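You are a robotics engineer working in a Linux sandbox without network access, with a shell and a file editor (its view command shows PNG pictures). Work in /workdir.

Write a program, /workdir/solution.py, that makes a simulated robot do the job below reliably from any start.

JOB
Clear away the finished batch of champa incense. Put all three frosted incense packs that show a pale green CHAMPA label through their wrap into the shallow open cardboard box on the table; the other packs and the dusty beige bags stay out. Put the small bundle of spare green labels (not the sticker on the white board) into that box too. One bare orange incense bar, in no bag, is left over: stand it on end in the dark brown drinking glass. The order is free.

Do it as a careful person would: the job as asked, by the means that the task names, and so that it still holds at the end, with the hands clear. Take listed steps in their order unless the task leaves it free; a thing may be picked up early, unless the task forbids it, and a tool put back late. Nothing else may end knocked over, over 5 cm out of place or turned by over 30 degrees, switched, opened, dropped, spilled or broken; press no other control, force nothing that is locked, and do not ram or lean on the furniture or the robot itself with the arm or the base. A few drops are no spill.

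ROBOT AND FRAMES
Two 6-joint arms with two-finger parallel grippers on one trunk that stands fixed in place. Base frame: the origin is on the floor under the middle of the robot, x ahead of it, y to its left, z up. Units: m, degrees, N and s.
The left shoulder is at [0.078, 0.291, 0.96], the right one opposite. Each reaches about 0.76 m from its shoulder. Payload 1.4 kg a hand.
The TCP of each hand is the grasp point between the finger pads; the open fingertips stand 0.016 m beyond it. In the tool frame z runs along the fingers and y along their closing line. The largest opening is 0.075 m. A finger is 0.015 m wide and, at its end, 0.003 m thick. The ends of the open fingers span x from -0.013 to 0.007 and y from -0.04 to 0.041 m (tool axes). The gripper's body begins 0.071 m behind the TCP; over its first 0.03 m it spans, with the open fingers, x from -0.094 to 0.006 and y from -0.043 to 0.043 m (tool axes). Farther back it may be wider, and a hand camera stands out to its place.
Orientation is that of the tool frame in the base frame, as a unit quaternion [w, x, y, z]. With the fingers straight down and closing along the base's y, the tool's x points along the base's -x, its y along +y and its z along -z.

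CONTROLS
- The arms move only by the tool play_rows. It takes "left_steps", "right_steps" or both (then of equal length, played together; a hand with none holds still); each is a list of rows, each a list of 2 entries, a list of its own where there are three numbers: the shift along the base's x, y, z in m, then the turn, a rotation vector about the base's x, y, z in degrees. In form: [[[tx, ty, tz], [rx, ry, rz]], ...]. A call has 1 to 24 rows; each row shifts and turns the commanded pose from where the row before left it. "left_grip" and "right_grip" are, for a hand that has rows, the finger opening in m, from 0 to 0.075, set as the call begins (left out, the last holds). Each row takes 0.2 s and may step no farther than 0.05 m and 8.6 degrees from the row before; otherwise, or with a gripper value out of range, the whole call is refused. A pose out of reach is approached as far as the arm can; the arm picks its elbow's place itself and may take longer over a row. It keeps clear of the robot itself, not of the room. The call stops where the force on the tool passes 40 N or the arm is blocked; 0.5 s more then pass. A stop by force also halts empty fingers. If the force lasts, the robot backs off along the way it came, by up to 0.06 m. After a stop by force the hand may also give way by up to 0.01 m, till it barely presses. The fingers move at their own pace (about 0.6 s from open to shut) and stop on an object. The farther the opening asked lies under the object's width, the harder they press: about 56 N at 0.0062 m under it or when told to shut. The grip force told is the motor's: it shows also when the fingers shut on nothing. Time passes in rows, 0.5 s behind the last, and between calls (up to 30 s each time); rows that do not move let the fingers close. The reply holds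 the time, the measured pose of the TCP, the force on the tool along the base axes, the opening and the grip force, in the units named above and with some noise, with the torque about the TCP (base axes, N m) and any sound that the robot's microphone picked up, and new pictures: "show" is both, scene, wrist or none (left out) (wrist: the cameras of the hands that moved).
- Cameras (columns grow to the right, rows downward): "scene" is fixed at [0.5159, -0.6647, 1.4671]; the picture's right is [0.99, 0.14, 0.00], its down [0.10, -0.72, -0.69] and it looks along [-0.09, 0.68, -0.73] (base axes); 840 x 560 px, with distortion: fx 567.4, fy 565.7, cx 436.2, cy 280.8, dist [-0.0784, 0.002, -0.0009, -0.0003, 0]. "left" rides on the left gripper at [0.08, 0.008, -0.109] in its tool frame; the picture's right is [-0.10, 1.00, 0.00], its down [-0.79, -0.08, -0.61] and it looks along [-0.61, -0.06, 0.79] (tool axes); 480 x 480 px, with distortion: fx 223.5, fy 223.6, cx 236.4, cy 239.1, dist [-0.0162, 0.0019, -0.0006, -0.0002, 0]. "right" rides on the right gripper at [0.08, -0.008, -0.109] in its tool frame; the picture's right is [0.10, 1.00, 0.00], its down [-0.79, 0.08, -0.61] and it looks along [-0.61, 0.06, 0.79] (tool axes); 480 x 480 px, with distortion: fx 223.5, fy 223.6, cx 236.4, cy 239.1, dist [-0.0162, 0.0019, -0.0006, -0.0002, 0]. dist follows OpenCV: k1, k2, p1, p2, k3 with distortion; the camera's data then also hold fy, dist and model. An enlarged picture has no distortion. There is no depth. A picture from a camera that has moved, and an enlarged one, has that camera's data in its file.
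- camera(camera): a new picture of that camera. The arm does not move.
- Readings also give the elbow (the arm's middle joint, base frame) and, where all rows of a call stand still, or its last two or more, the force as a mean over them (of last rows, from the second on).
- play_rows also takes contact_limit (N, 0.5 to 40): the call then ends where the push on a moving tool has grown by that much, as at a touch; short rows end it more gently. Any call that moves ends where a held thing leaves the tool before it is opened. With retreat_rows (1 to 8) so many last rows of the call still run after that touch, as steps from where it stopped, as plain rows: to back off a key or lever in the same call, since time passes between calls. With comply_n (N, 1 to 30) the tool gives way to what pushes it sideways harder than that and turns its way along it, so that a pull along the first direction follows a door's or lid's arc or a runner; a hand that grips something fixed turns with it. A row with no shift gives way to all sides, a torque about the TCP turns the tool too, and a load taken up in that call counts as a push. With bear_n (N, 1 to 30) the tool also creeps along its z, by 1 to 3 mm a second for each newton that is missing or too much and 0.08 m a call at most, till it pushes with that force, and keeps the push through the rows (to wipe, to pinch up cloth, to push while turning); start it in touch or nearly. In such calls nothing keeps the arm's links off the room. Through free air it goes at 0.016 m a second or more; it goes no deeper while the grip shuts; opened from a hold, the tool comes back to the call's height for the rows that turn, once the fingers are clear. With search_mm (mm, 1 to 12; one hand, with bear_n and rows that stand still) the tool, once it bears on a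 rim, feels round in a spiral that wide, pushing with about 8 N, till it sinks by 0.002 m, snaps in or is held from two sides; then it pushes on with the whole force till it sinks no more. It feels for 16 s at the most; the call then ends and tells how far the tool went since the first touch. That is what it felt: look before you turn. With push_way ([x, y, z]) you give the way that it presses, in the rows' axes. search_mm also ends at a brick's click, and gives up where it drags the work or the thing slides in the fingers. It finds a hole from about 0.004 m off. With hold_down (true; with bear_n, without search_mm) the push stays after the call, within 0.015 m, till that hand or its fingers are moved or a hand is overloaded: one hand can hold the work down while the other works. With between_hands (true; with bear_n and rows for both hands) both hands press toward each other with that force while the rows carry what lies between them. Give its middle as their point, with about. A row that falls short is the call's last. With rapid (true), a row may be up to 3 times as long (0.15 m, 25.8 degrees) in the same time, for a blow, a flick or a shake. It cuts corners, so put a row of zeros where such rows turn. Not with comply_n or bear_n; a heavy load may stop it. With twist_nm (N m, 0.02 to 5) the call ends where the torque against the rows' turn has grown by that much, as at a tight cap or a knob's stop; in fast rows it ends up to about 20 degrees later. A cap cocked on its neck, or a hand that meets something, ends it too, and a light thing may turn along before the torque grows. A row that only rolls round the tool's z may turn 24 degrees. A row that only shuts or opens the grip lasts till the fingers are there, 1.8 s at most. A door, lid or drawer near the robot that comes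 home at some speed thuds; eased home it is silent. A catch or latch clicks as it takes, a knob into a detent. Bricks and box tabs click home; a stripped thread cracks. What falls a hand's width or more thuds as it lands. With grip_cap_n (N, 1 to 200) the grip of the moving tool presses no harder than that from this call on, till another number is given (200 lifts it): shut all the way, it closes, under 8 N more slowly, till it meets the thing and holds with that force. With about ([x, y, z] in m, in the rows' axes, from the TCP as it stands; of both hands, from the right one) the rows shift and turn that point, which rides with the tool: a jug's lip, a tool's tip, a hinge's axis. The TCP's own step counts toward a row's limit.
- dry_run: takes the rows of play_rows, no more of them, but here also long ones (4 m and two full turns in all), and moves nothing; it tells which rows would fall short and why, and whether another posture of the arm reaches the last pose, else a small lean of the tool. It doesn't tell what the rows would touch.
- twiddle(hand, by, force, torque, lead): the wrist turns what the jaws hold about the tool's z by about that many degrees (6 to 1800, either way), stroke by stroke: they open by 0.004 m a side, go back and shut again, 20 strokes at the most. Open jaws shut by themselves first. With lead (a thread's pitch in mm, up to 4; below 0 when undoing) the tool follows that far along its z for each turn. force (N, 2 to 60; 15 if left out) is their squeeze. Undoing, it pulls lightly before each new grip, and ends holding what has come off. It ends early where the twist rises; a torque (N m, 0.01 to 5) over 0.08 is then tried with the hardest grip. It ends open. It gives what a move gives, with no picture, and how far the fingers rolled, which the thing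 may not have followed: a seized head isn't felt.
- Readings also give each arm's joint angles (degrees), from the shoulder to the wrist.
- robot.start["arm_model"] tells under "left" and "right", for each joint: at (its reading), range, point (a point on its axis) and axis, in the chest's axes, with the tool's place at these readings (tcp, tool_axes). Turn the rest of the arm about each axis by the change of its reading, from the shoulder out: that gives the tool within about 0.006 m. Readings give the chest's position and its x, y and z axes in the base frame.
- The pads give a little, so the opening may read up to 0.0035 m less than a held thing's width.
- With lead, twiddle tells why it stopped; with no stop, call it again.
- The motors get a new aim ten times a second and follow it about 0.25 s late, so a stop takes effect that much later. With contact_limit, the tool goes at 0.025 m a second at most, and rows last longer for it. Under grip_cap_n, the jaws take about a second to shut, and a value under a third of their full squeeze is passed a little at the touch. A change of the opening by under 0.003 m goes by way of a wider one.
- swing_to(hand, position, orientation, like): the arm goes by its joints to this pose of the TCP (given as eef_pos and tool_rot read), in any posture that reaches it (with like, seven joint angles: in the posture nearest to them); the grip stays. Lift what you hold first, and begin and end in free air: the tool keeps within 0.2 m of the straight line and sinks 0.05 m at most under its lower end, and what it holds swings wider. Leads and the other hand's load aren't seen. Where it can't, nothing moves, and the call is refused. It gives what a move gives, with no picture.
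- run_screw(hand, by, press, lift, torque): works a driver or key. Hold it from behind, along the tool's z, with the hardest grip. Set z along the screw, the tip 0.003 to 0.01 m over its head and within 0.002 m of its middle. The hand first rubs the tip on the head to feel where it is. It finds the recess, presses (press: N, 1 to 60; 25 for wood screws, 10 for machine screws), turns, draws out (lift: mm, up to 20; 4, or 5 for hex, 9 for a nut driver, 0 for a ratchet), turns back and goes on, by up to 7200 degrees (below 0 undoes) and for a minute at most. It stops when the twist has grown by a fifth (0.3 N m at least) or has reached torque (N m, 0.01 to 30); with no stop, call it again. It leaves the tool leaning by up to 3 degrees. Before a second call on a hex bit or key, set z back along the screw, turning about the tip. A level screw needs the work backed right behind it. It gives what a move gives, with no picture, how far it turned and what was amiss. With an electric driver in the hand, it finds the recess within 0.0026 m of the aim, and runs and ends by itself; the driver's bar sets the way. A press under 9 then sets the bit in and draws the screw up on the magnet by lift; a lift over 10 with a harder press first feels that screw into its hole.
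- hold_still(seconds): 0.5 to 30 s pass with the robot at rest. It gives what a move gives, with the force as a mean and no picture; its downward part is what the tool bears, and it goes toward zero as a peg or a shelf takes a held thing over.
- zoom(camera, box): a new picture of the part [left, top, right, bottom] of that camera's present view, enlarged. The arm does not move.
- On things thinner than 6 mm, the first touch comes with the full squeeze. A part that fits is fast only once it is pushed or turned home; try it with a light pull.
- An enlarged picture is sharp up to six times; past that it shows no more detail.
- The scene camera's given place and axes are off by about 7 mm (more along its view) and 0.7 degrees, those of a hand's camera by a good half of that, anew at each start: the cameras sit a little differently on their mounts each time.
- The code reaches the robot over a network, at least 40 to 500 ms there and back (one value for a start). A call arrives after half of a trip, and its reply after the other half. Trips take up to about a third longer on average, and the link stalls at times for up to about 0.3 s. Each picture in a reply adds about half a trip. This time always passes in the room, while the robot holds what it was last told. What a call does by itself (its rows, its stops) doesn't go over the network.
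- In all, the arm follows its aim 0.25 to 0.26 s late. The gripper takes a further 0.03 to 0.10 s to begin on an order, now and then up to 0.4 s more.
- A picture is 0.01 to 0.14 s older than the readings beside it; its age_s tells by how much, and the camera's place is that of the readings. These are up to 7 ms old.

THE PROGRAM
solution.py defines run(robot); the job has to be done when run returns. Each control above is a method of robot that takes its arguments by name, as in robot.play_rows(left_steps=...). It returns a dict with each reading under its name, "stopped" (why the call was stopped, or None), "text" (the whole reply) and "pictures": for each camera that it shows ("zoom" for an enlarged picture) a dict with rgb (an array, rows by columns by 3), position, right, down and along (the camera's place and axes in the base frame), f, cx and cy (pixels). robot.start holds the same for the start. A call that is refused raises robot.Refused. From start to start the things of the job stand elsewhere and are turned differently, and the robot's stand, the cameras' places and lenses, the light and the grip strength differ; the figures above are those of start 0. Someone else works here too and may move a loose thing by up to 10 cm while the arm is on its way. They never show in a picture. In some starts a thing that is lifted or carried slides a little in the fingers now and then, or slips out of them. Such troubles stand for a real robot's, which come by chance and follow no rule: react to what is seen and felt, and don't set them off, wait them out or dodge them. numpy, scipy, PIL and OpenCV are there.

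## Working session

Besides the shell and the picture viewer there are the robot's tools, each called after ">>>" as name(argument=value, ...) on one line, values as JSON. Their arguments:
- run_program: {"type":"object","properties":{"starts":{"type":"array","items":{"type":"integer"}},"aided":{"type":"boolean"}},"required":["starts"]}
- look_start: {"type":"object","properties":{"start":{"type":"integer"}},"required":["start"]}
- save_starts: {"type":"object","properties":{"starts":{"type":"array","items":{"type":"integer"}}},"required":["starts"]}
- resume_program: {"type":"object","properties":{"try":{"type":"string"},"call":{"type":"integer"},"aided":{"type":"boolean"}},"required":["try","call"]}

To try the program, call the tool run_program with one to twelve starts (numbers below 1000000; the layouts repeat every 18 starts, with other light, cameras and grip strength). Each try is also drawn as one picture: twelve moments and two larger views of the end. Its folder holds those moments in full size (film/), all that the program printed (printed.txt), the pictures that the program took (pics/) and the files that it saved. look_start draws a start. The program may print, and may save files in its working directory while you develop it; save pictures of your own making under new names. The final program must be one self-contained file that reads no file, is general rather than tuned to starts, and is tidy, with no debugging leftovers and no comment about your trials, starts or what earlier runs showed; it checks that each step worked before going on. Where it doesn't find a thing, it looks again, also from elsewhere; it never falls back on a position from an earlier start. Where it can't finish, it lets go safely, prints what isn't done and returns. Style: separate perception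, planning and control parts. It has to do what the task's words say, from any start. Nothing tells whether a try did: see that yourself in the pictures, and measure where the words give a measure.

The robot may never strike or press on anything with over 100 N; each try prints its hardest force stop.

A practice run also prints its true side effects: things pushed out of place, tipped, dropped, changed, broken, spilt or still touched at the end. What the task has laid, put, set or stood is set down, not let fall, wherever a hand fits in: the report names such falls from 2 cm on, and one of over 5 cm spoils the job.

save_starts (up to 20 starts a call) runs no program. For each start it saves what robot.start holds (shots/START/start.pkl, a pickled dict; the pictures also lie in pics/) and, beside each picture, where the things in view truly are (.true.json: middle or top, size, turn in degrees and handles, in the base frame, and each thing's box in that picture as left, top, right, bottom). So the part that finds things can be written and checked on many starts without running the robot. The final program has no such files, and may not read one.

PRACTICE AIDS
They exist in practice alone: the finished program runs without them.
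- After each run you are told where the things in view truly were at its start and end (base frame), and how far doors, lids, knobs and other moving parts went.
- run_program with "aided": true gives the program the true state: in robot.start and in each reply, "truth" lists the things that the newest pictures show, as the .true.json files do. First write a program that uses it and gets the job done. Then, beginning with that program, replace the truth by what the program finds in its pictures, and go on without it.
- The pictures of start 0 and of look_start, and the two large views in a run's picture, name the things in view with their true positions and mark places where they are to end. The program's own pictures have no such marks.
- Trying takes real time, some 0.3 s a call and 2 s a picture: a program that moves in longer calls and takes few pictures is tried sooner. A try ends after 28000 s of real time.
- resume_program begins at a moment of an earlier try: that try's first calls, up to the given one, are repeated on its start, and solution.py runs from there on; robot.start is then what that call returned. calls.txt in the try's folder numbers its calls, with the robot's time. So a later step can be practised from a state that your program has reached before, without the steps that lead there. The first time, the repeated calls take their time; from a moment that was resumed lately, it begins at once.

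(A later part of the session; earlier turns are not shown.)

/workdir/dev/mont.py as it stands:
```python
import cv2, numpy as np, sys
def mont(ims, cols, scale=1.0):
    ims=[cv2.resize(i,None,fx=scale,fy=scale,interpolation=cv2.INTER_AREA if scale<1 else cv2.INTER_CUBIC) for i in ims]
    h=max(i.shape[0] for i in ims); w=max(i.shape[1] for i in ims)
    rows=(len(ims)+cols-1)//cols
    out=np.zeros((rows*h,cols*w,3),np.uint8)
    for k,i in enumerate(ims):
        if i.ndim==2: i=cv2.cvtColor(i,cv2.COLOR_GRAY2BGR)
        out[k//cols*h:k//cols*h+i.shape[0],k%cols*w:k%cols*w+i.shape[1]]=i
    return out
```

>>> run_program(starts=[14,3,1,17,5], aided=true)

```text
start 14: the program ran to its end; ended at 17 s after 19 calls; force stops 0; side effects: none; picture: runs/005_start14/film.png
truly, at the start (base frame, m): incense bar middle [0.368, 0.106, 0.755], turned -91.0 degrees; tumbler top [0.615, -0.016, 0.754], turned -80.0 degrees; incense pack middle [0.428, 0.165, 0.757], turned -96.0 degrees; order box top [0.44, -0.144, 0.754], turned 180.0 degrees; incense pack middle [0.436, 0.201, 0.758], turned -97.0 degrees; bundle of champa labels middle [0.52, 0.038, 0.755], turned -98.0 degrees; incense pack middle [0.422, 0.242, 0.757], turned -97.0 degrees; tape strip middle [0.25, 0.085, 0.75], turned -90.0 degrees; tape strip middle [0.25, 0.029, 0.75], turned -84.0 degrees; open order box middle [0.44, -0.144, 0.785], turned 180.0 degrees; label slip middle [0.479, 0.115, 0.75]; incense pack middle [0.415, 0.313, 0.757], turned -107.0 degrees; incense pack middle [0.419, 0.352, 0.763], turned -106.0 degrees; incense pack middle [0.415, 0.392, 0.761], turned -106.0 degrees; dark brown glass tumbler middle [0.615, -0.016, 0.813], turned -80.0 degrees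; small steel bowl middle [0.61, 0.288, 0.77], turned -90.0 degrees
truly, at the end (base frame, m): incense bar middle [0.368, 0.106, 0.755], turned -91.0 degrees; tumbler top [0.615, -0.016, 0.754], turned -80.0 degrees; incense pack middle [0.428, 0.165, 0.757], turned -96.0 degrees; order box top [0.44, -0.144, 0.754], turned 180.0 degrees; incense pack middle [0.436, 0.201, 0.758], turned -97.0 degrees; bundle of champa labels middle [0.52, 0.038, 0.755], turned -98.0 degrees; incense pack middle [0.422, 0.242, 0.757], turned -97.0 degrees; incense pack middle [0.415, 0.313, 0.757], turned -107.0 degrees; incense pack middle [0.419, 0.352, 0.763], turned -106.0 degrees; incense pack middle [0.415, 0.392, 0.761], turned -106.0 degrees; label slip middle [0.479, 0.115, 0.75]; sealed bundle of cellophane bags middle [0.404, 0.471, 0.752]; small steel bowl middle [0.61, 0.288, 0.77], turned -90.0 degrees; new cellophane bag middle [0.399, 0.477, 0.755]; tape strip middle [0.25, 0.085, 0.75], turned -90.0 degrees; crumpled empty bag middle [0.459, 0.532, 0.757]
  wall 2.5 zero6 []
zero6 1.8 [0.298, 0.147, 1.0118] [-0.001, 0.002, 1.0, -0.005]
  wall 11.2 rapid2 []
rapid2 2.9 [0.3989, 0.1453, 0.9108] [-0.002, 0.002, 1.0, -0.004]
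  wall 1.5 hold2 []
hold2 5.5 [0.3995, 0.1458, 0.9111] [-0.001, 0.0, 1.0, -0.004]
  wall 2.7 zero6 []
zero6 7.3 [0.3996, 0.1458, 0.9112] [-0.001, 0.0, 1.0, -0.004]
  wall 8.1 one []
one 8.2 [0.3996, 0.1755, 0.9075] [-0.006, 0.0, 1.0, -0.002]
  wall 12.6 tiny6 []
tiny6 10.0 [0.3986, 0.1876, 0.9082] [-0.006, 0.001, 1.0, -0.002]
  wall 15.7 both4 []
both4 11.5 [0.3965, 0.2689, 0.909] [-0.006, 0.001, 1.0, -0.001]
  wall 2.7 grip []
grip 12.6 [0.3964, 0.2689, 0.909] [-0.006, 0.0, 1.0, -0.002]
  wall 2.1 grip []
grip 13.6 [0.3964, 0.2687, 0.909] [-0.006, 0.0, 1.0, -0.003]
(array([ 28.2,  76. ,  25.7, 118.3, 130.8,  52.1]), np.float64(0.513))
it found no way there; nothing moved
  wall 2.9 zoom ['zoom']
  wall 2.9 cam ['left']
  wall 2.7 zoom ['zoom']
(array([ 34. ,  70. ,  46.7, 106.8, 126.9, -32.3]), np.float64(0.495))
it found no way there; nothing moved
  wall 2.1 zoom ['zoom']
  wall 0.8 cam ['left']
  wall 1.8 grip []
grip 16.3 [0.3963, 0.2685, 0.909] [-0.007, 0.001, 1.0, -0.003]
  wall 1.1 zoom ['zoom']
  wall 1.4 zoom ['zoom']

start 3: the program ran to its end; ended at 16 s after 11 calls; force stops 0; side effects: pack champa is still touched; picture: runs/005_start3/film.png
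truly, at the start (base frame, m): incense bar middle [0.503, 0.063, 0.755], turned -85.0 degrees; tumbler top [0.686, -0.047, 0.754], turned 85.0 degrees; incense pack middle [0.478, 0.165, 0.757], turned -96.0 degrees; order box top [0.402, -0.206, 0.754], turned 89.0 degrees; incense pack middle [0.486, 0.201, 0.758], turned -97.0 degrees; bundle of champa labels middle [0.655, 0.187, 0.755], turned -20.0 degrees; incense pack middle [0.472, 0.242, 0.757], turned -97.0 degrees; open order box middle [0.402, -0.206, 0.785], turned 89.0 degrees; tape strip middle [0.3, 0.085, 0.75], turned -90.0 degrees; tape strip middle [0.3, 0.029, 0.75], turned -84.0 degrees; incense pack middle [0.465, 0.313, 0.757], turned -107.0 degrees; label slip middle [0.529, 0.115, 0.751]; incense pack middle [0.469, 0.352, 0.763], turned -106.0 degrees; incense pack middle [0.465, 0.392, 0.761], turned -106.0 degrees; packing tape roll middle [0.437, -0.421, 0.774], turned -90.0 degrees; sealed bundle of cellophane bags middle [0.454, 0.471, 0.752]
truly, at the end (base frame, m): incense bar middle [0.503, 0.063, 0.755], turned -85.0 degrees; tumbler top [0.686, -0.047, 0.754], turned 85.0 degrees; incense pack middle [0.478, 0.165, 0.757], turned -96.0 degrees; order box top [0.402, -0.206, 0.754], turned 89.0 degrees; incense pack middle [0.369, 0.11, 0.849], turned -115.0 degrees; bundle of champa labels middle [0.655, 0.187, 0.755], turned -20.0 degrees; incense pack middle [0.472, 0.246, 0.757], turned -97.0 degrees; tape strip middle [0.3, 0.085, 0.75], turned -90.0 degrees; tape strip middle [0.3, 0.029, 0.75], turned -84.0 degrees; label slip middle [0.529, 0.115, 0.751]; incense pack middle [0.465, 0.313, 0.757], turned -107.0 degrees; open order box middle [0.402, -0.206, 0.785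], turned 89.0 degrees; incense pack middle [0.469, 0.352, 0.763], turned -106.0 degrees; incense pack middle [0.465, 0.392, 0.761], turned -106.0 degrees; small steel bowl middle [0.66, 0.288, 0.77], turned -90.0 degrees; dark brown glass tumbler middle [0.686, -0.047, 0.813], turned 85.0 degrees
9,  35.5, 111.4,   8.3,  92.9,   6.2]), np.float64(0.34))
  wall 25.5 go ['scene', 'left']
go left t 5.8 cmd [0.4674 0.2033 0.7665] err [ 9.8 -1.4  1.8] rot [-0.2 -1.2 -0.2] F [6.0, -0.1, -0.6] w 0.008 0.0 q [13.7, 36.2, 0.0, 109.8, 8.0, 92.7, 5.8] None
   truth [([0.478, 0.165, 0.757], -96.0, 0, [0.75, 0.763]), ([0.381, 0.212, 0.758], -95.0, 0, [0.75, 0.766]), ([0.471, 0.243, 0.757], -96.0, 0, [0.75, 0.763]), ([0.465, 0.313, 0.757], -107.0, 0, [0.75, 0.763])]
   ik (array([ 13.8,  31.1, 107.9,  16.2,  92.9,   6.1]), np.float64(0.352))
  wall 11.7 go []
go left t 7.2 cmd [0.4723 0.2027 0.8045] err [-1.7  1.1 -5.5] rot [ 0.3  0.9 -0.2] F [0.0, 1.0, -2.8] w 0.008 0.1 q [13.6, 32.0, 0.0, 107.6, 16.6, 92.7, 5.8] None
   ik (array([ 14.7,  27.6, 111.9,  40.4,  90. ,   7.7]), np.float64(0.338))
  wall 23.7 go ['left']
go left t 8.8 cmd [0.352  0.2175 0.806 ] err [ 2.4  1.  -1.3] rot [0.4 0.1 0. ] F [5.6, 0.2, -2.0] w 0.0599 0.1 q [14.6, 28.3, 0.0, 111.3, 40.5, 90.3, 7.6] None
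   ik (array([ 14.7,  32.8, 114.1,  33. ,  90. ,   7.7]), np.float64(0.331))
  wall 9.5 go ['left']
go left t 10.0 cmd [0.352  0.2175 0.769 ] err [4.1 0.2 5.7] rot [ 0.1 -0.6  0. ] F [-0.7, 0.6, 2.0] w 0.0599 0.1 q [14.6, 32.2, 0.0, 113.4, 33.9, 90.2, 7.6] None
   ik (array([ 14.7,  32.8, 114.1,  33. ,  90. ,   7.7]), np.float64(0.331))
  wall 3.6 go ['left']
go left t 11.8 cmd [0.352  0.2175 0.769 ] err [3.6 0.3 4.8] rot [ 0.1 -0.5  0. ] F [0.3, 0.7, 1.3] w 0.0336 54.0 q [14.6, 32.3, 0.0, 113.4, 33.9, 90.2, 7.6] None
   ik (array([ 14.7,  21.2, 105.9,  52.9,  90. ,   7.7]), np.float64(0.358))
  wall 21.8 go ['scene', 'left']
go left t 13.5 cmd [0.352  0.2175 0.866 ] err [-2.1  1.9 -6.2] rot [0.4 0.9 0. ] F [1.1, -0.3, -4.2] w 0.0336 54.0 q [14.6, 22.1, 0.0, 106.3, 52.6, 90.2, 7.5] None
   truth [([0.478, 0.165, 0.757], -96.0, 0, [0.75, 0.763]), ([0.372, 0.218, 0.843], -95.0, 3, [0.83, 0.855]), ([0.472, 0.246, 0.757], -97.0, 0, [0.75, 0.763]), ([0.465, 0.313, 0.757], -107.0, 0, [0.75, 0.763])]
  wall 1.2 zoom ['zoom']
   ik (array([31.4, 29.5, 93.5, 56.9, 90. ,  4.4]), np.float64(0.396))
  wall 16.1 go ['scene', 'left']
go left t 15.4 cmd [0.352  0.1175 0.866 ] err [-1.5  1.8  0.5] rot [ 0.1 -0.1  0.5] F [-5.0, 3.2, -0.5] w 0.0336 54.4 q [31.4, 29.0, 0.0, 94.3, 56.7, 90.2, 4.8] None
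   truth [([0.369, 0.11, 0.849], -115.0, 2, [0.839, 0.86]), ([0.478, 0.165, 0.757], -96.0, 0, [0.75, 0.763]), ([0.472, 0.246, 0.757], -97.0, 0, [0.75, 0.763]), ([0.465, 0.313, 0.757], -107.0, 0, [0.75, 0.763])]

start 1: the program ran to its end; ended at 10 s after 8 calls; force stops 0; side effects: none; picture: runs/005_start1/film.png
truly, at the start (base frame, m): incense bar middle [0.382, 0.004, 0.755], turned 78.0 degrees; tumbler top [0.61, -0.081, 0.754], turned 108.0 degrees; incense pack middle [0.428, 0.115, 0.757], turned -96.0 degrees; order box top [0.38, -0.164, 0.754], turned 97.0 degrees; incense pack middle [0.436, 0.152, 0.758], turned -97.0 degrees; bundle of champa labels middle [0.624, 0.135, 0.755], turned 121.0 degrees; incense pack middle [0.422, 0.192, 0.757], turned -97.0 degrees; open order box middle [0.38, -0.164, 0.785], turned 97.0 degrees; label slip middle [0.479, 0.065, 0.751]; incense pack middle [0.415, 0.263, 0.757], turned -107.0 degrees; incense pack middle [0.419, 0.302, 0.763], turned -106.0 degrees; incense pack middle [0.415, 0.342, 0.761], turned -106.0 degrees; dark brown glass tumbler middle [0.61, -0.081, 0.813], turned 108.0 degrees; sealed bundle of cellophane bags middle [0.404, 0.421, 0.752]; new cellophane bag middle [0.399, 0.427, 0.755]
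truly, at the end (base frame, m): incense bar middle [0.382, 0.004, 0.755], turned 78.0 degrees; tumbler top [0.61, -0.081, 0.754], turned 108.0 degrees; incense pack middle [0.427, 0.101, 0.757], turned -97.0 degrees; order box top [0.38, -0.164, 0.754], turned 97.0 degrees; incense pack middle [0.435, 0.144, 0.758], turned -97.0 degrees; bundle of champa labels middle [0.624, 0.135, 0.755], turned 121.0 degrees; incense pack middle [0.422, 0.192, 0.757], turned -97.0 degrees; incense pack middle [0.415, 0.263, 0.757], turned -107.0 degrees; label slip middle [0.543, -0.008, 0.75]; incense pack middle [0.419, 0.302, 0.763], turned -106.0 degrees; small steel bowl middle [0.61, 0.238, 0.77], turned -90.0 degrees; incense pack middle [0.415, 0.342, 0.761], turned -106.0 degrees; dark brown glass tumbler middle [0.61, -0.081, 0.813], turned 108.0 degrees; open order box middle [0.38, -0.164, 0.785], turned 97.0 degrees; pino incense bar middle [0.69, 0.055, 0.756], turned -82.0 degrees; pino incense bar middle [0.695, 0.04, 0.756], turned -82.0 degrees
 [-1.9, 0.5, 1.8] w 0.0597 0.1 q [26.3, 50.4, 0.0, 75.5, 53.4, 89.9, 20.5] None
   ik (array([26.1, 53.4, 77.1, 49.5, 90. , 20.1]), np.float64(0.439))
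  wall 18.8 go ['scene', 'left']
go left t 4.2 cmd [0.4268 0.1036 0.764 ] err [ 2.4 -3.9 18.2] rot [-0.5 -0.7  0.2] F [-0.7, -0.7, 7.3] w 0.0597 0.0 q [26.3, 51.4, 0.0, 76.1, 51.7, 89.9, 20.6] None
   truth [([0.428, 0.115, 0.757], -96.0, 0, [0.75, 0.763]), ([0.436, 0.152, 0.758], -97.0, 0, [0.75, 0.766]), ([0.422, 0.192, 0.757], -97.0, 0, [0.75, 0.763]), ([0.415, 0.263, 0.757], -107.0, 0, [0.75, 0.763])]
  wall 2.0 zoom ['zoom']
   ik (array([28.4, 55. , 74. , 51. , 90. , 22.4]), np.float64(0.447))
  wall 21.1 go ['scene', 'left']
go left t 5.9 cmd [0.4247 0.0837 0.764 ] err [ 1.7  2.9 15.2] rot [ 0.2 -0.5  0. ] F [-5.2, 3.3, 5.0] w 0.0603 0.2 q [28.2, 53.1, 0.0, 73.8, 52.8, 90.5, 22.2] None
   truth [([0.427, 0.107, 0.757], -97.0, 0, [0.75, 0.763]), ([0.435, 0.144, 0.758], -97.0, 0, [0.75, 0.766]), ([0.422, 0.192, 0.757], -97.0, 0, [0.75, 0.763]), ([0.415, 0.263, 0.757], -107.0, 0, [0.75, 0.763])]
   ik (array([28.4, 56. , 74.4, 49.6, 90. , 22.4]), np.float64(0.446))
  wall 15.6 go ['scene', 'left']
go left t 7.2 cmd [0.4247 0.0837 0.754 ] err [ 1.9  2.7 24.6] rot [ 0.2 -0.5  0. ] F [-2.6, 2.7, 9.0] w 0.0601 0.0 q [28.2, 53.1, 0.0, 73.8, 52.7, 90.5, 22.2] None
   truth [([0.427, 0.107, 0.757], -97.0, 0, [0.75, 0.763]), ([0.435, 0.144, 0.758], -97.0, 0, [0.75, 0.766]), ([0.422, 0.192, 0.757], -97.0, 0, [0.75, 0.763]), ([0.415, 0.263, 0.757], -107.0, 0, [0.75, 0.763])]
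   ik (array([28.4, 56. , 74.4, 49.6, 90. , 22.4]), np.float64(0.446))
  wall 4.5 go ['scene', 'left']
go left t 8.4 cmd [0.4247 0.0837 0.754 ] err [ 4.1  0.2 24.8] rot [-0.3 -0.9 -0.1] F [-3.9, 3.0, 8.4] w 0.0001 44.2 q [28.2, 53.3, 0.0, 73.3, 52.5, 90.2, 22.2] None
   truth [([0.428, 0.101, 0.757], -97.0, 0, [0.75, 0.763]), ([0.435, 0.144, 0.758], -97.0, 0, [0.75, 0.766]), ([0.422, 0.192, 0.757], -97.0, 0, [0.75, 0.763]), ([0.415, 0.263, 0.757], -107.0, 0, [0.75, 0.763])]
   ik (array([26.1, 46.4, 70.2, 63.4, 90. , 20.1]), np.float64(0.455))
  wall 21.7 go ['scene', 'left']
go left t 9.9 cmd [0.4268 0.1036 0.846 ] err [-3.2  0.8 -7.1] rot [0.6 0.8 0.2] F [0.9, -1.2, -1.9] w 0.0001 44.5 q [26.3, 47.1, 0.0, 70.7, 63.1, 90.2, 20.5] None
   truth [([0.427, 0.101, 0.757], -97.0, 0, [0.75, 0.763]), ([0.435, 0.144, 0.758], -97.0, 0, [0.75, 0.766]), ([0.422, 0.192, 0.757], -97.0, 0, [0.75, 0.763]), ([0.415, 0.263, 0.757], -107.0, 0, [0.75, 0.763])]

start 17: the program ran to its end; ended at 19 s after 13 calls; force stops 0; side effects: tumbler tipped; tumbler was pushed out of place; picture: runs/005_start17/film.png
truly, at the start (base frame, m): incense bar middle [0.375, 0.012, 0.755], turned -110.0 degrees; tumbler top [0.63, -0.128, 0.754], turned -55.0 degrees; incense pack middle [0.428, 0.115, 0.757], turned -96.0 degrees; order box top [0.395, -0.252, 0.754], turned -99.0 degrees; incense pack middle [0.436, 0.151, 0.758], turned -97.0 degrees; bundle of champa labels middle [0.566, 0.065, 0.755], turned 66.0 degrees; incense pack middle [0.422, 0.192, 0.757], turned -97.0 degrees; open order box middle [0.395, -0.252, 0.785], turned -99.0 degrees; tape strip middle [0.25, 0.035, 0.75], turned -90.0 degrees; tape strip middle [0.25, -0.021, 0.75], turned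 -84.0 degrees; incense pack middle [0.415, 0.263, 0.757], turned -107.0 degrees; incense pack middle [0.419, 0.302, 0.763], turned -106.0 degrees; label slip middle [0.479, 0.065, 0.751]; incense pack middle [0.415, 0.342, 0.761], turned -106.0 degrees; dark brown glass tumbler middle [0.63, -0.128, 0.813], turned -55.0 degrees; sealed bundle of cellophane bags middle [0.404, 0.421, 0.752]
truly, at the end (base frame, m): incense bar middle [0.646, -0.122, 0.835], turned -75.0 degrees; tumbler top [0.666, -0.133, 0.783], turned -91.0 degrees; incense pack middle [0.428, 0.115, 0.757], turned -96.0 degrees; order box top [0.399, -0.251, 0.754], turned -99.0 degrees; incense pack middle [0.436, 0.151, 0.758], turned -97.0 degrees; bundle of champa labels middle [0.566, 0.065, 0.755], turned 66.0 degrees; incense pack middle [0.422, 0.192, 0.757], turned -97.0 degrees; dark brown glass tumbler middle [0.724, -0.134, 0.785], turned -91.0 degrees; incense pack middle [0.419, 0.302, 0.763], turned -106.0 degrees; incense pack middle [0.415, 0.342, 0.761], turned -106.0 degrees; incense pack middle [0.415, 0.263, 0.757], turned -107.0 degrees; wide copal incense bar middle [0.743, -0.224, 0.756], turned -83.0 degrees; open order box middle [0.399, -0.251, 0.785], turned -99.0 degrees; narrow copal label slip middle [0.774, -0.221, 0.761]; dusty copal bag middle [0.771, -0.221, 0.756]; mirra label slip middle [0.79, -0.088, 0.766]
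  wall 10.1 go ['right']
go right t 4.8 cmd [ 0.4361 -0.0102  0.796 ] err [4.2 1.3 8.4] rot [ 0.4 -0.9  0.2] F [0.3, -1.0, 1.3] w 0.0401 0.0 q [33.3, 61.3, 0.0, 52.0, 65.8, 90.1, 53.0] None
   ik (array([33.4, 63.8, 55.7, 60.5, 90. , 53.4]), np.float64(0.482))
  wall 9.5 go ['right']
go right t 5.9 cmd [ 0.4361 -0.0102  0.768 ] err [1.8 0.3 5.7] rot [ 0.1 -0.4  0.2] F [-2.0, -2.6, 2.2] w 0.0401 0.0 q [33.3, 63.3, 0.0, 55.2, 61.1, 90.1, 53.1] None
   ik (array([33.4, 63.8, 55.7, 60.5, 90. , 53.4]), np.float64(0.482))
  wall 5.4 go ['right']
go right t 7.3 cmd [ 0.4361 -0.0102  0.768 ] err [1.7 0.5 5.3] rot [ 0.  -0.5  0.2] F [0.8, 0.0, 1.8] w 0.0136 52.9 q [33.4, 63.3, 0.0, 55.3, 61.0, 90.2, 53.1] None
   ik None
  wall 20.1 go ['scene', 'right']
go right t 8.8 cmd [ 0.4361 -0.0102  0.916 ] err [  7.2   2.7 -13.7] rot [ 1.4 -2.6  0.2] F [4.7, 2.2, 0.6] w 0.0136 53.2 q [33.2, 60.0, 0.0, 32.0, 85.2, 90.2, 53.0] None
   truth [([0.378, 0.01, 0.88], -109.0, 2, [0.873, 0.888])]
   ik (array([ 17.6,  21.4, 107.7, -39.1,  92.6,   0. ]), np.float64(0.352))
  wall 55.7 go ['scene', 'right']
go right t 12.7 cmd [ 0.6194 -0.1308  1.054 ] err [-2.2  2.9 -8.2] rot [0.4 0.1 0.4] F [1.5, 0.9, 2.0] w 0.0136 52.9 q [17.8, 22.0, 0.0, 108.9, -40.9, 92.5, 0.4] None
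   truth [([0.632, -0.124, 0.964], -74.0, 87, [0.879, 1.049])]
  wall 1.6 zoom ['zoom']
   ik (array([ 17.6,  41.8, 115.9, -67.7,  92.6,   0. ]), np.float64(0.324))
  wall 45.8 go ['scene', 'right']
go right t 15.1 cmd [ 0.6194 -0.1308  0.909 ] err [ 3.1  2.1 28.5] rot [ 2.3 -5.6  0.4] F [-5.6, -0.7, 9.6] w 0.0136 53.3 q [17.5, 41.3, 0.0, 115.9, -73.1, 92.3, 0.5] None
   truth [([0.644, -0.122, 0.86], -75.0, 92, [0.775, 0.945])]
  wall 12.6 zoom ['zoom']
   ik (array([ 17.6,  41.8, 115.9, -67.7,  92.6,   0. ]), np.float64(0.324))
  wall 11.0 go ['scene', 'right']
go right t 16.9 cmd [ 0.6194 -0.1308  0.909 ] err [ 3.1  2.1 28.4] rot [ 2.2 -5.6  0.3] F [-4.7, -0.1, 9.3] w 0.0403 0.1 q [17.6, 41.3, 0.0, 115.9, -73.2, 92.3, 0.4] None
   truth [([0.645, -0.122, 0.835], -75.0, 91, [0.75, 0.92])]
   ik (array([ 17.9,  22.1, 126.1, -58.2,  92.9,   0. ]), np.float64(0.288))
  wall 16.3 go ['scene', 'right']
go right t 18.6 cmd [ 0.5759 -0.1425  0.984 ] err [  1.5   1.3 -10.4] rot [ 0.5 -0.7  0.5] F [5.1, 0.5, -2.9] w 0.0403 0.2 q [17.7, 24.6, 0.0, 126.6, -61.9, 92.3, 0.3] None
   truth [([0.646, -0.122, 0.835], -75.0, 90, [0.75, 0.92])]
   truth [([0.724, -0.134, 0.785], -91.0, 88, [0.735, 0.836])]
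  wall 1.3 zoom ['zoom']

start 5: the program ran to its end; ended at 10 s after 7 calls; force stops 0; side effects: slips champa is still touched; picture: runs/005_start5/film.png
truly, at the start (base frame, m): incense bar middle [0.47, 0.02, 0.755], turned -90.0 degrees; tumbler top [0.656, -0.073, 0.754], turned -81.0 degrees; incense pack middle [0.478, 0.115, 0.757], turned -96.0 degrees; order box top [0.47, -0.169, 0.754], turned 9.0 degrees; incense pack middle [0.486, 0.151, 0.758], turned -97.0 degrees; bundle of champa labels middle [0.691, 0.136, 0.755], turned -24.0 degrees; incense pack middle [0.472, 0.192, 0.757], turned -97.0 degrees; tape strip middle [0.3, 0.035, 0.75], turned -90.0 degrees; open order box middle [0.47, -0.169, 0.785], turned 9.0 degrees; incense pack middle [0.465, 0.263, 0.757], turned -107.0 degrees; label slip middle [0.529, 0.065, 0.751]; incense pack middle [0.469, 0.302, 0.763], turned -106.0 degrees; incense pack middle [0.465, 0.342, 0.761], turned -106.0 degrees; packing tape roll middle [0.437, -0.471, 0.774], turned -90.0 degrees; dark brown glass tumbler middle [0.656, -0.073, 0.813], turned -81.0 degrees
truly, at the end (base frame, m): incense bar middle [0.47, 0.02, 0.755], turned -90.0 degrees; tumbler top [0.656, -0.073, 0.754], turned -81.0 degrees; incense pack middle [0.478, 0.115, 0.757], turned -96.0 degrees; order box top [0.47, -0.169, 0.754], turned 9.0 degrees; incense pack middle [0.486, 0.151, 0.758], turned -97.0 degrees; bundle of champa labels middle [0.68, 0.137, 0.832], turned -25.0 degrees; incense pack middle [0.472, 0.192, 0.757], turned -97.0 degrees; small steel bowl middle [0.66, 0.238, 0.77], turned -90.0 degrees; pino incense bar middle [0.74, 0.055, 0.756], turned -82.0 degrees; dusty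 pino bag middle [0.755, 0.049, 0.757]; pino incense bar middle [0.745, 0.039, 0.756], turned -82.0 degrees; pino label slip middle [0.794, 0.054, 0.762]; canela incense bar middle [0.84, 0.123, 0.756], turned -79.0 degrees; label slip middle [0.529, 0.065, 0.751]; canela incense bar middle [0.845, 0.109, 0.756], turned -79.0 degrees; palo santo incense bar middle [0.839, 0.204, 0.758], turned -63.0 degrees
   ik (array([13.1, 67.9, 42.5, 28.1, 82.7, -8.2]), np.float64(0.5))
  wall 41.5 go ['left']
go left t 2.8 cmd [0.6812 0.1404 0.8219] err [-1.8 -1.6  2.1] rot [-0.1 -0.1  0.1] F [-12.7, 2.4, 1.1] w 0.0748 0.1 q [13.3, 66.8, 0.0, 44.2, 27.2, 82.8, -7.9] None
   ik (array([13.1, 69.9, 45.3, 23.2, 82.7, -8.2]), np.float64(0.497))
  wall 12.4 go ['left']
go left t 3.8 cmd [0.6812 0.1404 0.7919] err [ 2.8 -2.4 11. ] rot [-0.3 -0.9  0.1] F [-3.1, 1.0, 2.4] w 0.0748 0.0 q [13.2, 69.1, 0.0, 44.9, 23.5, 82.9, -7.9] None
   ik (array([13.1, 72.4, 46.5, 19.7, 82.7, -8.2]), np.float64(0.495))
  wall 17.0 go ['scene', 'left']
go left t 5.0 cmd [0.6812 0.1404 0.7659] err [ 3.2 -1.5 11.3] rot [-0.3 -1.   0.1] F [0.1, -0.1, 1.4] w 0.0748 0.1 q [13.1, 71.3, 0.0, 46.5, 19.7, 82.8, -8.0] None
  wall 2.3 zoom ['zoom']
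   ik (array([13.1, 73.2, 46.6, 18.7, 82.7, -8.2]), np.float64(0.495))
  wall 13.6 go ['scene', 'left']
go left t 6.3 cmd [0.6812 0.1404 0.7579] err [ 5.7 -2.3 17.1] rot [-0.5 -1.6 -0. ] F [-1.1, -0.1, 3.2] w 0.0748 0.1 q [13.1, 71.7, 0.0, 46.5, 18.6, 82.7, -8.0] None
   truth [([0.478, 0.115, 0.757], -96.0, 0, [0.75, 0.763]), ([0.486, 0.151, 0.758], -97.0, 0, [0.75, 0.766]), ([0.472, 0.192, 0.757], -97.0, 0, [0.75, 0.763])]
   ik (array([13.1, 73.2, 46.6, 18.7, 82.7, -8.2]), np.float64(0.495))
  wall 3.8 go ['left']
go left t 8.2 cmd [0.6812 0.1404 0.7579] err [ 4.3 -6.9 16.1] rot [-1.4 -1.3 -0.7] F [-7.9, 1.5, 3.2] w 0.0468 54.6 q [13.3, 71.9, 0.0, 46.5, 18.4, 81.6, -7.8] None
   ik (array([13.1, 67. , 35.2, 36.4, 82.7, -8.2]), np.float64(0.507))
  wall 23.0 go ['scene', 'left']
go left t 9.7 cmd [0.6812 0.1404 0.8619] err [-2.9 -1.7 -9.2] rot [-0.5  0.8 -0.4] F [5.0, -2.5, -2.5] w 0.0468 53.9 q [13.1, 66.9, 0.0, 37.1, 35.2, 81.9, -8.0] None
   truth [([0.68, 0.137, 0.832], -25.0, 3, [0.826, 0.839])]
```

```bash
cd /workdir; for s in 14 3 1 17 5; do echo == $s; cat runs/005_start$s/printed.txt | grep -v '   ik' | sed 's/ q \[.*\]//; s/  */ /g' | awk '/^ wall/{w=$2; t=$3; if(t!="go") print " wall",w,t; next} {print (/^go/? w" ":"") $0}' | cut -c1-260; done
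```

```text
== 14
 wall 2.5 zero6
zero6 1.8 [0.298, 0.147, 1.0118] [-0.001, 0.002, 1.0, -0.005]
 wall 11.2 rapid2
rapid2 2.9 [0.3989, 0.1453, 0.9108] [-0.002, 0.002, 1.0, -0.004]
 wall 1.5 hold2
hold2 5.5 [0.3995, 0.1458, 0.9111] [-0.001, 0.0, 1.0, -0.004]
 wall 2.7 zero6
zero6 7.3 [0.3996, 0.1458, 0.9112] [-0.001, 0.0, 1.0, -0.004]
 wall 8.1 one
one 8.2 [0.3996, 0.1755, 0.9075] [-0.006, 0.0, 1.0, -0.002]
 wall 12.6 tiny6
tiny6 10.0 [0.3986, 0.1876, 0.9082] [-0.006, 0.001, 1.0, -0.002]
 wall 15.7 both4
both4 11.5 [0.3965, 0.2689, 0.909] [-0.006, 0.001, 1.0, -0.001]
 wall 2.7 grip
grip 12.6 [0.3964, 0.2689, 0.909] [-0.006, 0.0, 1.0, -0.002]
 wall 2.1 grip
grip 13.6 [0.3964, 0.2687, 0.909] [-0.006, 0.0, 1.0, -0.003]
(array([ 28.2, 76. , 25.7, 118.3, 130.8, 52.1]), np.float64(0.513))
it found no way there; nothing moved
 wall 2.9 zoom
 wall 2.9 cam
 wall 2.7 zoom
(array([ 34. , 70. , 46.7, 106.8, 126.9, -32.3]), np.float64(0.495))
it found no way there; nothing moved
 wall 2.1 zoom
 wall 0.8 cam
 wall 1.8 grip
grip 16.3 [0.3963, 0.2685, 0.909] [-0.007, 0.001, 1.0, -0.003]
 wall 1.1 zoom
 wall 1.4 zoom
== 3
33.9 go left t 2.3 cmd [0.5865 0.1887 0.8045] err [-2.5 -0.5 4.8] rot [0.1 0.2 0.3] F [-8.9, 2.1, 0.5] w 0.008 0.1 None
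12.6 go left t 3.5 cmd [0.5865 0.1887 0.7665] err [ 3.9 -1.9 9.7] rot [-0. -0.7 0.1] F [-5.4, 0.8, 2.1] w 0.008 0.1 None
 wall 1.4 zoom
25.5 go left t 5.8 cmd [0.4674 0.2033 0.7665] err [ 9.8 -1.4 1.8] rot [-0.2 -1.2 -0.2] F [6.0, -0.1, -0.6] w 0.008 0.0 None
 truth [([0.478, 0.165, 0.757], -96.0, 0, [0.75, 0.763]), ([0.381, 0.212, 0.758], -95.0, 0, [0.75, 0.766]), ([0.471, 0.243, 0.757], -96.0, 0, [0.75, 0.763]), ([0.465, 0.313, 0.757], -107.0, 0, [0.75, 0.763])]
11.7 go left t 7.2 cmd [0.4723 0.2027 0.8045] err [-1.7 1.1 -5.5] rot [ 0.3 0.9 -0.2] F [0.0, 1.0, -2.8] w 0.008 0.1 None
23.7 go left t 8.8 cmd [0.352 0.2175 0.806 ] err [ 2.4 1. -1.3] rot [0.4 0.1 0. ] F [5.6, 0.2, -2.0] w 0.0599 0.1 None
9.5 go left t 10.0 cmd [0.352 0.2175 0.769 ] err [4.1 0.2 5.7] rot [ 0.1 -0.6 0. ] F [-0.7, 0.6, 2.0] w 0.0599 0.1 None
3.6 go left t 11.8 cmd [0.352 0.2175 0.769 ] err [3.6 0.3 4.8] rot [ 0.1 -0.5 0. ] F [0.3, 0.7, 1.3] w 0.0336 54.0 None
21.8 go left t 13.5 cmd [0.352 0.2175 0.866 ] err [-2.1 1.9 -6.2] rot [0.4 0.9 0. ] F [1.1, -0.3, -4.2] w 0.0336 54.0 None
 truth [([0.478, 0.165, 0.757], -96.0, 0, [0.75, 0.763]), ([0.372, 0.218, 0.843], -95.0, 3, [0.83, 0.855]), ([0.472, 0.246, 0.757], -97.0, 0, [0.75, 0.763]), ([0.465, 0.313, 0.757], -107.0, 0, [0.75, 0.763])]
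 wall 1.2 zoom
16.1 go left t 15.4 cmd [0.352 0.1175 0.866 ] err [-1.5 1.8 0.5] rot [ 0.1 -0.1 0.5] F [-5.0, 3.2, -0.5] w 0.0336 54.4 None
 truth [([0.369, 0.11, 0.849], -115.0, 2, [0.839, 0.86]), ([0.478, 0.165, 0.757], -96.0, 0, [0.75, 0.763]), ([0.472, 0.246, 0.757], -97.0, 0, [0.75, 0.763]), ([0.465, 0.313, 0.757], -107.0, 0, [0.75, 0.763])]
== 1
24.4 go left t 1.8 cmd [0.4268 0.1036 0.816 ] err [-2.8 -1.7 1.7] rot [-0.2 -0.1 0.2] F [-8.5, 4.5, 0.0] w 0.0597 0.1 None
8.4 go left t 2.6 cmd [0.4268 0.1036 0.788 ] err [ 1.3 -3.2 4.3] rot [-0.4 -0.6 0.2] F [-1.9, 0.5, 1.8] w 0.0597 0.1 None
18.8 go left t 4.2 cmd [0.4268 0.1036 0.764 ] err [ 2.4 -3.9 18.2] rot [-0.5 -0.7 0.2] F [-0.7, -0.7, 7.3] w 0.0597 0.0 None
 truth [([0.428, 0.115, 0.757], -96.0, 0, [0.75, 0.763]), ([0.436, 0.152, 0.758], -97.0, 0, [0.75, 0.766]), ([0.422, 0.192, 0.757], -97.0, 0, [0.75, 0.763]), ([0.415, 0.263, 0.757], -107.0, 0, [0.75, 0.763])]
 wall 2.0 zoom
21.1 go left t 5.9 cmd [0.4247 0.0837 0.764 ] err [ 1.7 2.9 15.2] rot [ 0.2 -0.5 0. ] F [-5.2, 3.3, 5.0] w 0.0603 0.2 None
 truth [([0.427, 0.107, 0.757], -97.0, 0, [0.75, 0.763]), ([0.435, 0.144, 0.758], -97.0, 0, [0.75, 0.766]), ([0.422, 0.192, 0.757], -97.0, 0, [0.75, 0.763]), ([0.415, 0.263, 0.757], -107.0, 0, [0.75, 0.763])]
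15.6 go left t 7.2 cmd [0.4247 0.0837 0.754 ] err [ 1.9 2.7 24.6] rot [ 0.2 -0.5 0. ] F [-2.6, 2.7, 9.0] w 0.0601 0.0 None
 truth [([0.427, 0.107, 0.757], -97.0, 0, [0.75, 0.763]), ([0.435, 0.144, 0.758], -97.0, 0, [0.75, 0.766]), ([0.422, 0.192, 0.757], -97.0, 0, [0.75, 0.763]), ([0.415, 0.263, 0.757], -107.0, 0, [0.75, 0.763])]
4.5 go left t 8.4 cmd [0.4247 0.0837 0.754 ] err [ 4.1 0.2 24.8] rot [-0.3 -0.9 -0.1] F [-3.9, 3.0, 8.4] w 0.0001 44.2 None
 truth [([0.428, 0.101, 0.757], -97.0, 0, [0.75, 0.763]), ([0.435, 0.144, 0.758], -97.0, 0, [0.75, 0.766]), ([0.422, 0.192, 0.757], -97.0, 0, [0.75, 0.763]), ([0.415, 0.263, 0.757], -107.0, 0, [0.75, 0.763])]
21.7 go left t 9.9 cmd [0.4268 0.1036 0.846 ] err [-3.2 0.8 -7.1] rot [0.6 0.8 0.2] F [0.9, -1.2, -1.9] w 0.0001 44.5 None
 truth [([0.427, 0.101, 0.757], -97.0, 0, [0.75, 0.763]), ([0.435, 0.144, 0.758], -97.0, 0, [0.75, 0.766]), ([0.422, 0.192, 0.757], -97.0, 0, [0.75, 0.763]), ([0.415, 0.263, 0.757], -107.0, 0, [0.75, 0.763])]
== 17
16.2 go left t 1.5 cmd [0.3 0.3 1. ] err [ 1.7 -0.8 -1.2] rot [ 0.2 0.5 -0. ] F [2.9, -1.3, 3.9] w 0.0751 0.0 None
21.9 go right t 3.5 cmd [ 0.4361 -0.0102 0.886 ] err [ 1.8 -2.6 1.7] rot [ 0.1 -0.4 0.2] F [-9.9, -7.7, -1.6] w 0.0401 0.1 None
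10.1 go right t 4.8 cmd [ 0.4361 -0.0102 0.796 ] err [4.2 1.3 8.4] rot [ 0.4 -0.9 0.2] F [0.3, -1.0, 1.3] w 0.0401 0.0 None
9.5 go right t 5.9 cmd [ 0.4361 -0.0102 0.768 ] err [1.8 0.3 5.7] rot [ 0.1 -0.4 0.2] F [-2.0, -2.6, 2.2] w 0.0401 0.0 None
5.4 go right t 7.3 cmd [ 0.4361 -0.0102 0.768 ] err [1.7 0.5 5.3] rot [ 0. -0.5 0.2] F [0.8, 0.0, 1.8] w 0.0136 52.9 None
20.1 go right t 8.8 cmd [ 0.4361 -0.0102 0.916 ] err [ 7.2 2.7 -13.7] rot [ 1.4 -2.6 0.2] F [4.7, 2.2, 0.6] w 0.0136 53.2 None
 truth [([0.378, 0.01, 0.88], -109.0, 2, [0.873, 0.888])]
55.7 go right t 12.7 cmd [ 0.6194 -0.1308 1.054 ] err [-2.2 2.9 -8.2] rot [0.4 0.1 0.4] F [1.5, 0.9, 2.0] w 0.0136 52.9 None
 truth [([0.632, -0.124, 0.964], -74.0, 87, [0.879, 1.049])]
 wall 1.6 zoom
45.8 go right t 15.1 cmd [ 0.6194 -0.1308 0.909 ] err [ 3.1 2.1 28.5] rot [ 2.3 -5.6 0.4] F [-5.6, -0.7, 9.6] w 0.0136 53.3 None
 truth [([0.644, -0.122, 0.86], -75.0, 92, [0.775, 0.945])]
 wall 12.6 zoom
11.0 go right t 16.9 cmd [ 0.6194 -0.1308 0.909 ] err [ 3.1 2.1 28.4] rot [ 2.2 -5.6 0.3] F [-4.7, -0.1, 9.3] w 0.0403 0.1 None
 truth [([0.645, -0.122, 0.835], -75.0, 91, [0.75, 0.92])]
16.3 go right t 18.6 cmd [ 0.5759 -0.1425 0.984 ] err [ 1.5 1.3 -10.4] rot [ 0.5 -0.7 0.5] F [5.1, 0.5, -2.9] w 0.0403 0.2 None
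 truth [([0.646, -0.122, 0.835], -75.0, 90, [0.75, 0.92])]
 truth [([0.724, -0.134, 0.785], -91.0, 88, [0.735, 0.836])]
 wall 1.3 zoom
== 5
41.5 go left t 2.8 cmd [0.6812 0.1404 0.8219] err [-1.8 -1.6 2.1] rot [-0.1 -0.1 0.1] F [-12.7, 2.4, 1.1] w 0.0748 0.1 None
12.4 go left t 3.8 cmd [0.6812 0.1404 0.7919] err [ 2.8 -2.4 11. ] rot [-0.3 -0.9 0.1] F [-3.1, 1.0, 2.4] w 0.0748 0.0 None
17.0 go left t 5.0 cmd [0.6812 0.1404 0.7659] err [ 3.2 -1.5 11.3] rot [-0.3 -1. 0.1] F [0.1, -0.1, 1.4] w 0.0748 0.1 None
 wall 2.3 zoom
13.6 go left t 6.3 cmd [0.6812 0.1404 0.7579] err [ 5.7 -2.3 17.1] rot [-0.5 -1.6 -0. ] F [-1.1, -0.1, 3.2] w 0.0748 0.1 None
 truth [([0.478, 0.115, 0.757], -96.0, 0, [0.75, 0.763]), ([0.486, 0.151, 0.758], -97.0, 0, [0.75, 0.766]), ([0.472, 0.192, 0.757], -97.0, 0, [0.75, 0.763])]
3.8 go left t 8.2 cmd [0.6812 0.1404 0.7579] err [ 4.3 -6.9 16.1] rot [-1.4 -1.3 -0.7] F [-7.9, 1.5, 3.2] w 0.0468 54.6 None
23.0 go left t 9.7 cmd [0.6812 0.1404 0.8619] err [-2.9 -1.7 -9.2] rot [-0.5 0.8 -0.4] F [5.0, -2.5, -2.5] w 0.0468 53.9 None
 truth [([0.68, 0.137, 0.832], -25.0, 3, [0.826, 0.839])]
```

```bash
cd /workdir; python3 -c "
import sys,glob; sys.path.insert(0,'dev')
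from mont import *
d='runs/005_start17/pics/'
z=sorted(glob.glob(d+'*_zoom.png')); s=sorted(glob.glob(d+'*_scene.png')); w=sorted(glob.glob(d+'*_right.png'))
print(z,s,w)
a=mont([cv2.imread(f) for f in z+s[3:4]],2,0.9); b=mont([cv2.imread(f) for f in w[1:9]],4,378/480)
cv2.imwrite('pics/a.png',np.vstack([a,b]))
"
```

```text
['runs/005_start17/pics/009_zoom.png', 'runs/005_start17/pics/011_zoom.png', 'runs/005_start17/pics/014_zoom.png'] ['runs/005_start17/pics/000_scene.png', 'runs/005_start17/pics/007_scene.png', 'runs/005_start17/pics/008_scene.png', 'runs/005_start17/pics/010_scene.png', 'runs/005_start17/pics/012_scene.png', 'runs/005_start17/pics/013_scene.png'] ['runs/005_start17/pics/000_right.png', 'runs/005_start17/pics/002_right.png', 'runs/005_start17/pics/003_right.png', 'runs/005_start17/pics/004_right.png', 'runs/005_start17/pics/006_right.png', 'runs/005_start17/pics/007_right.png', 'runs/005_start17/pics/008_right.png', 'runs/005_start17/pics/010_right.png', 'runs/005_start17/pics/012_right.png', 'runs/005_start17/pics/013_right.png']
```

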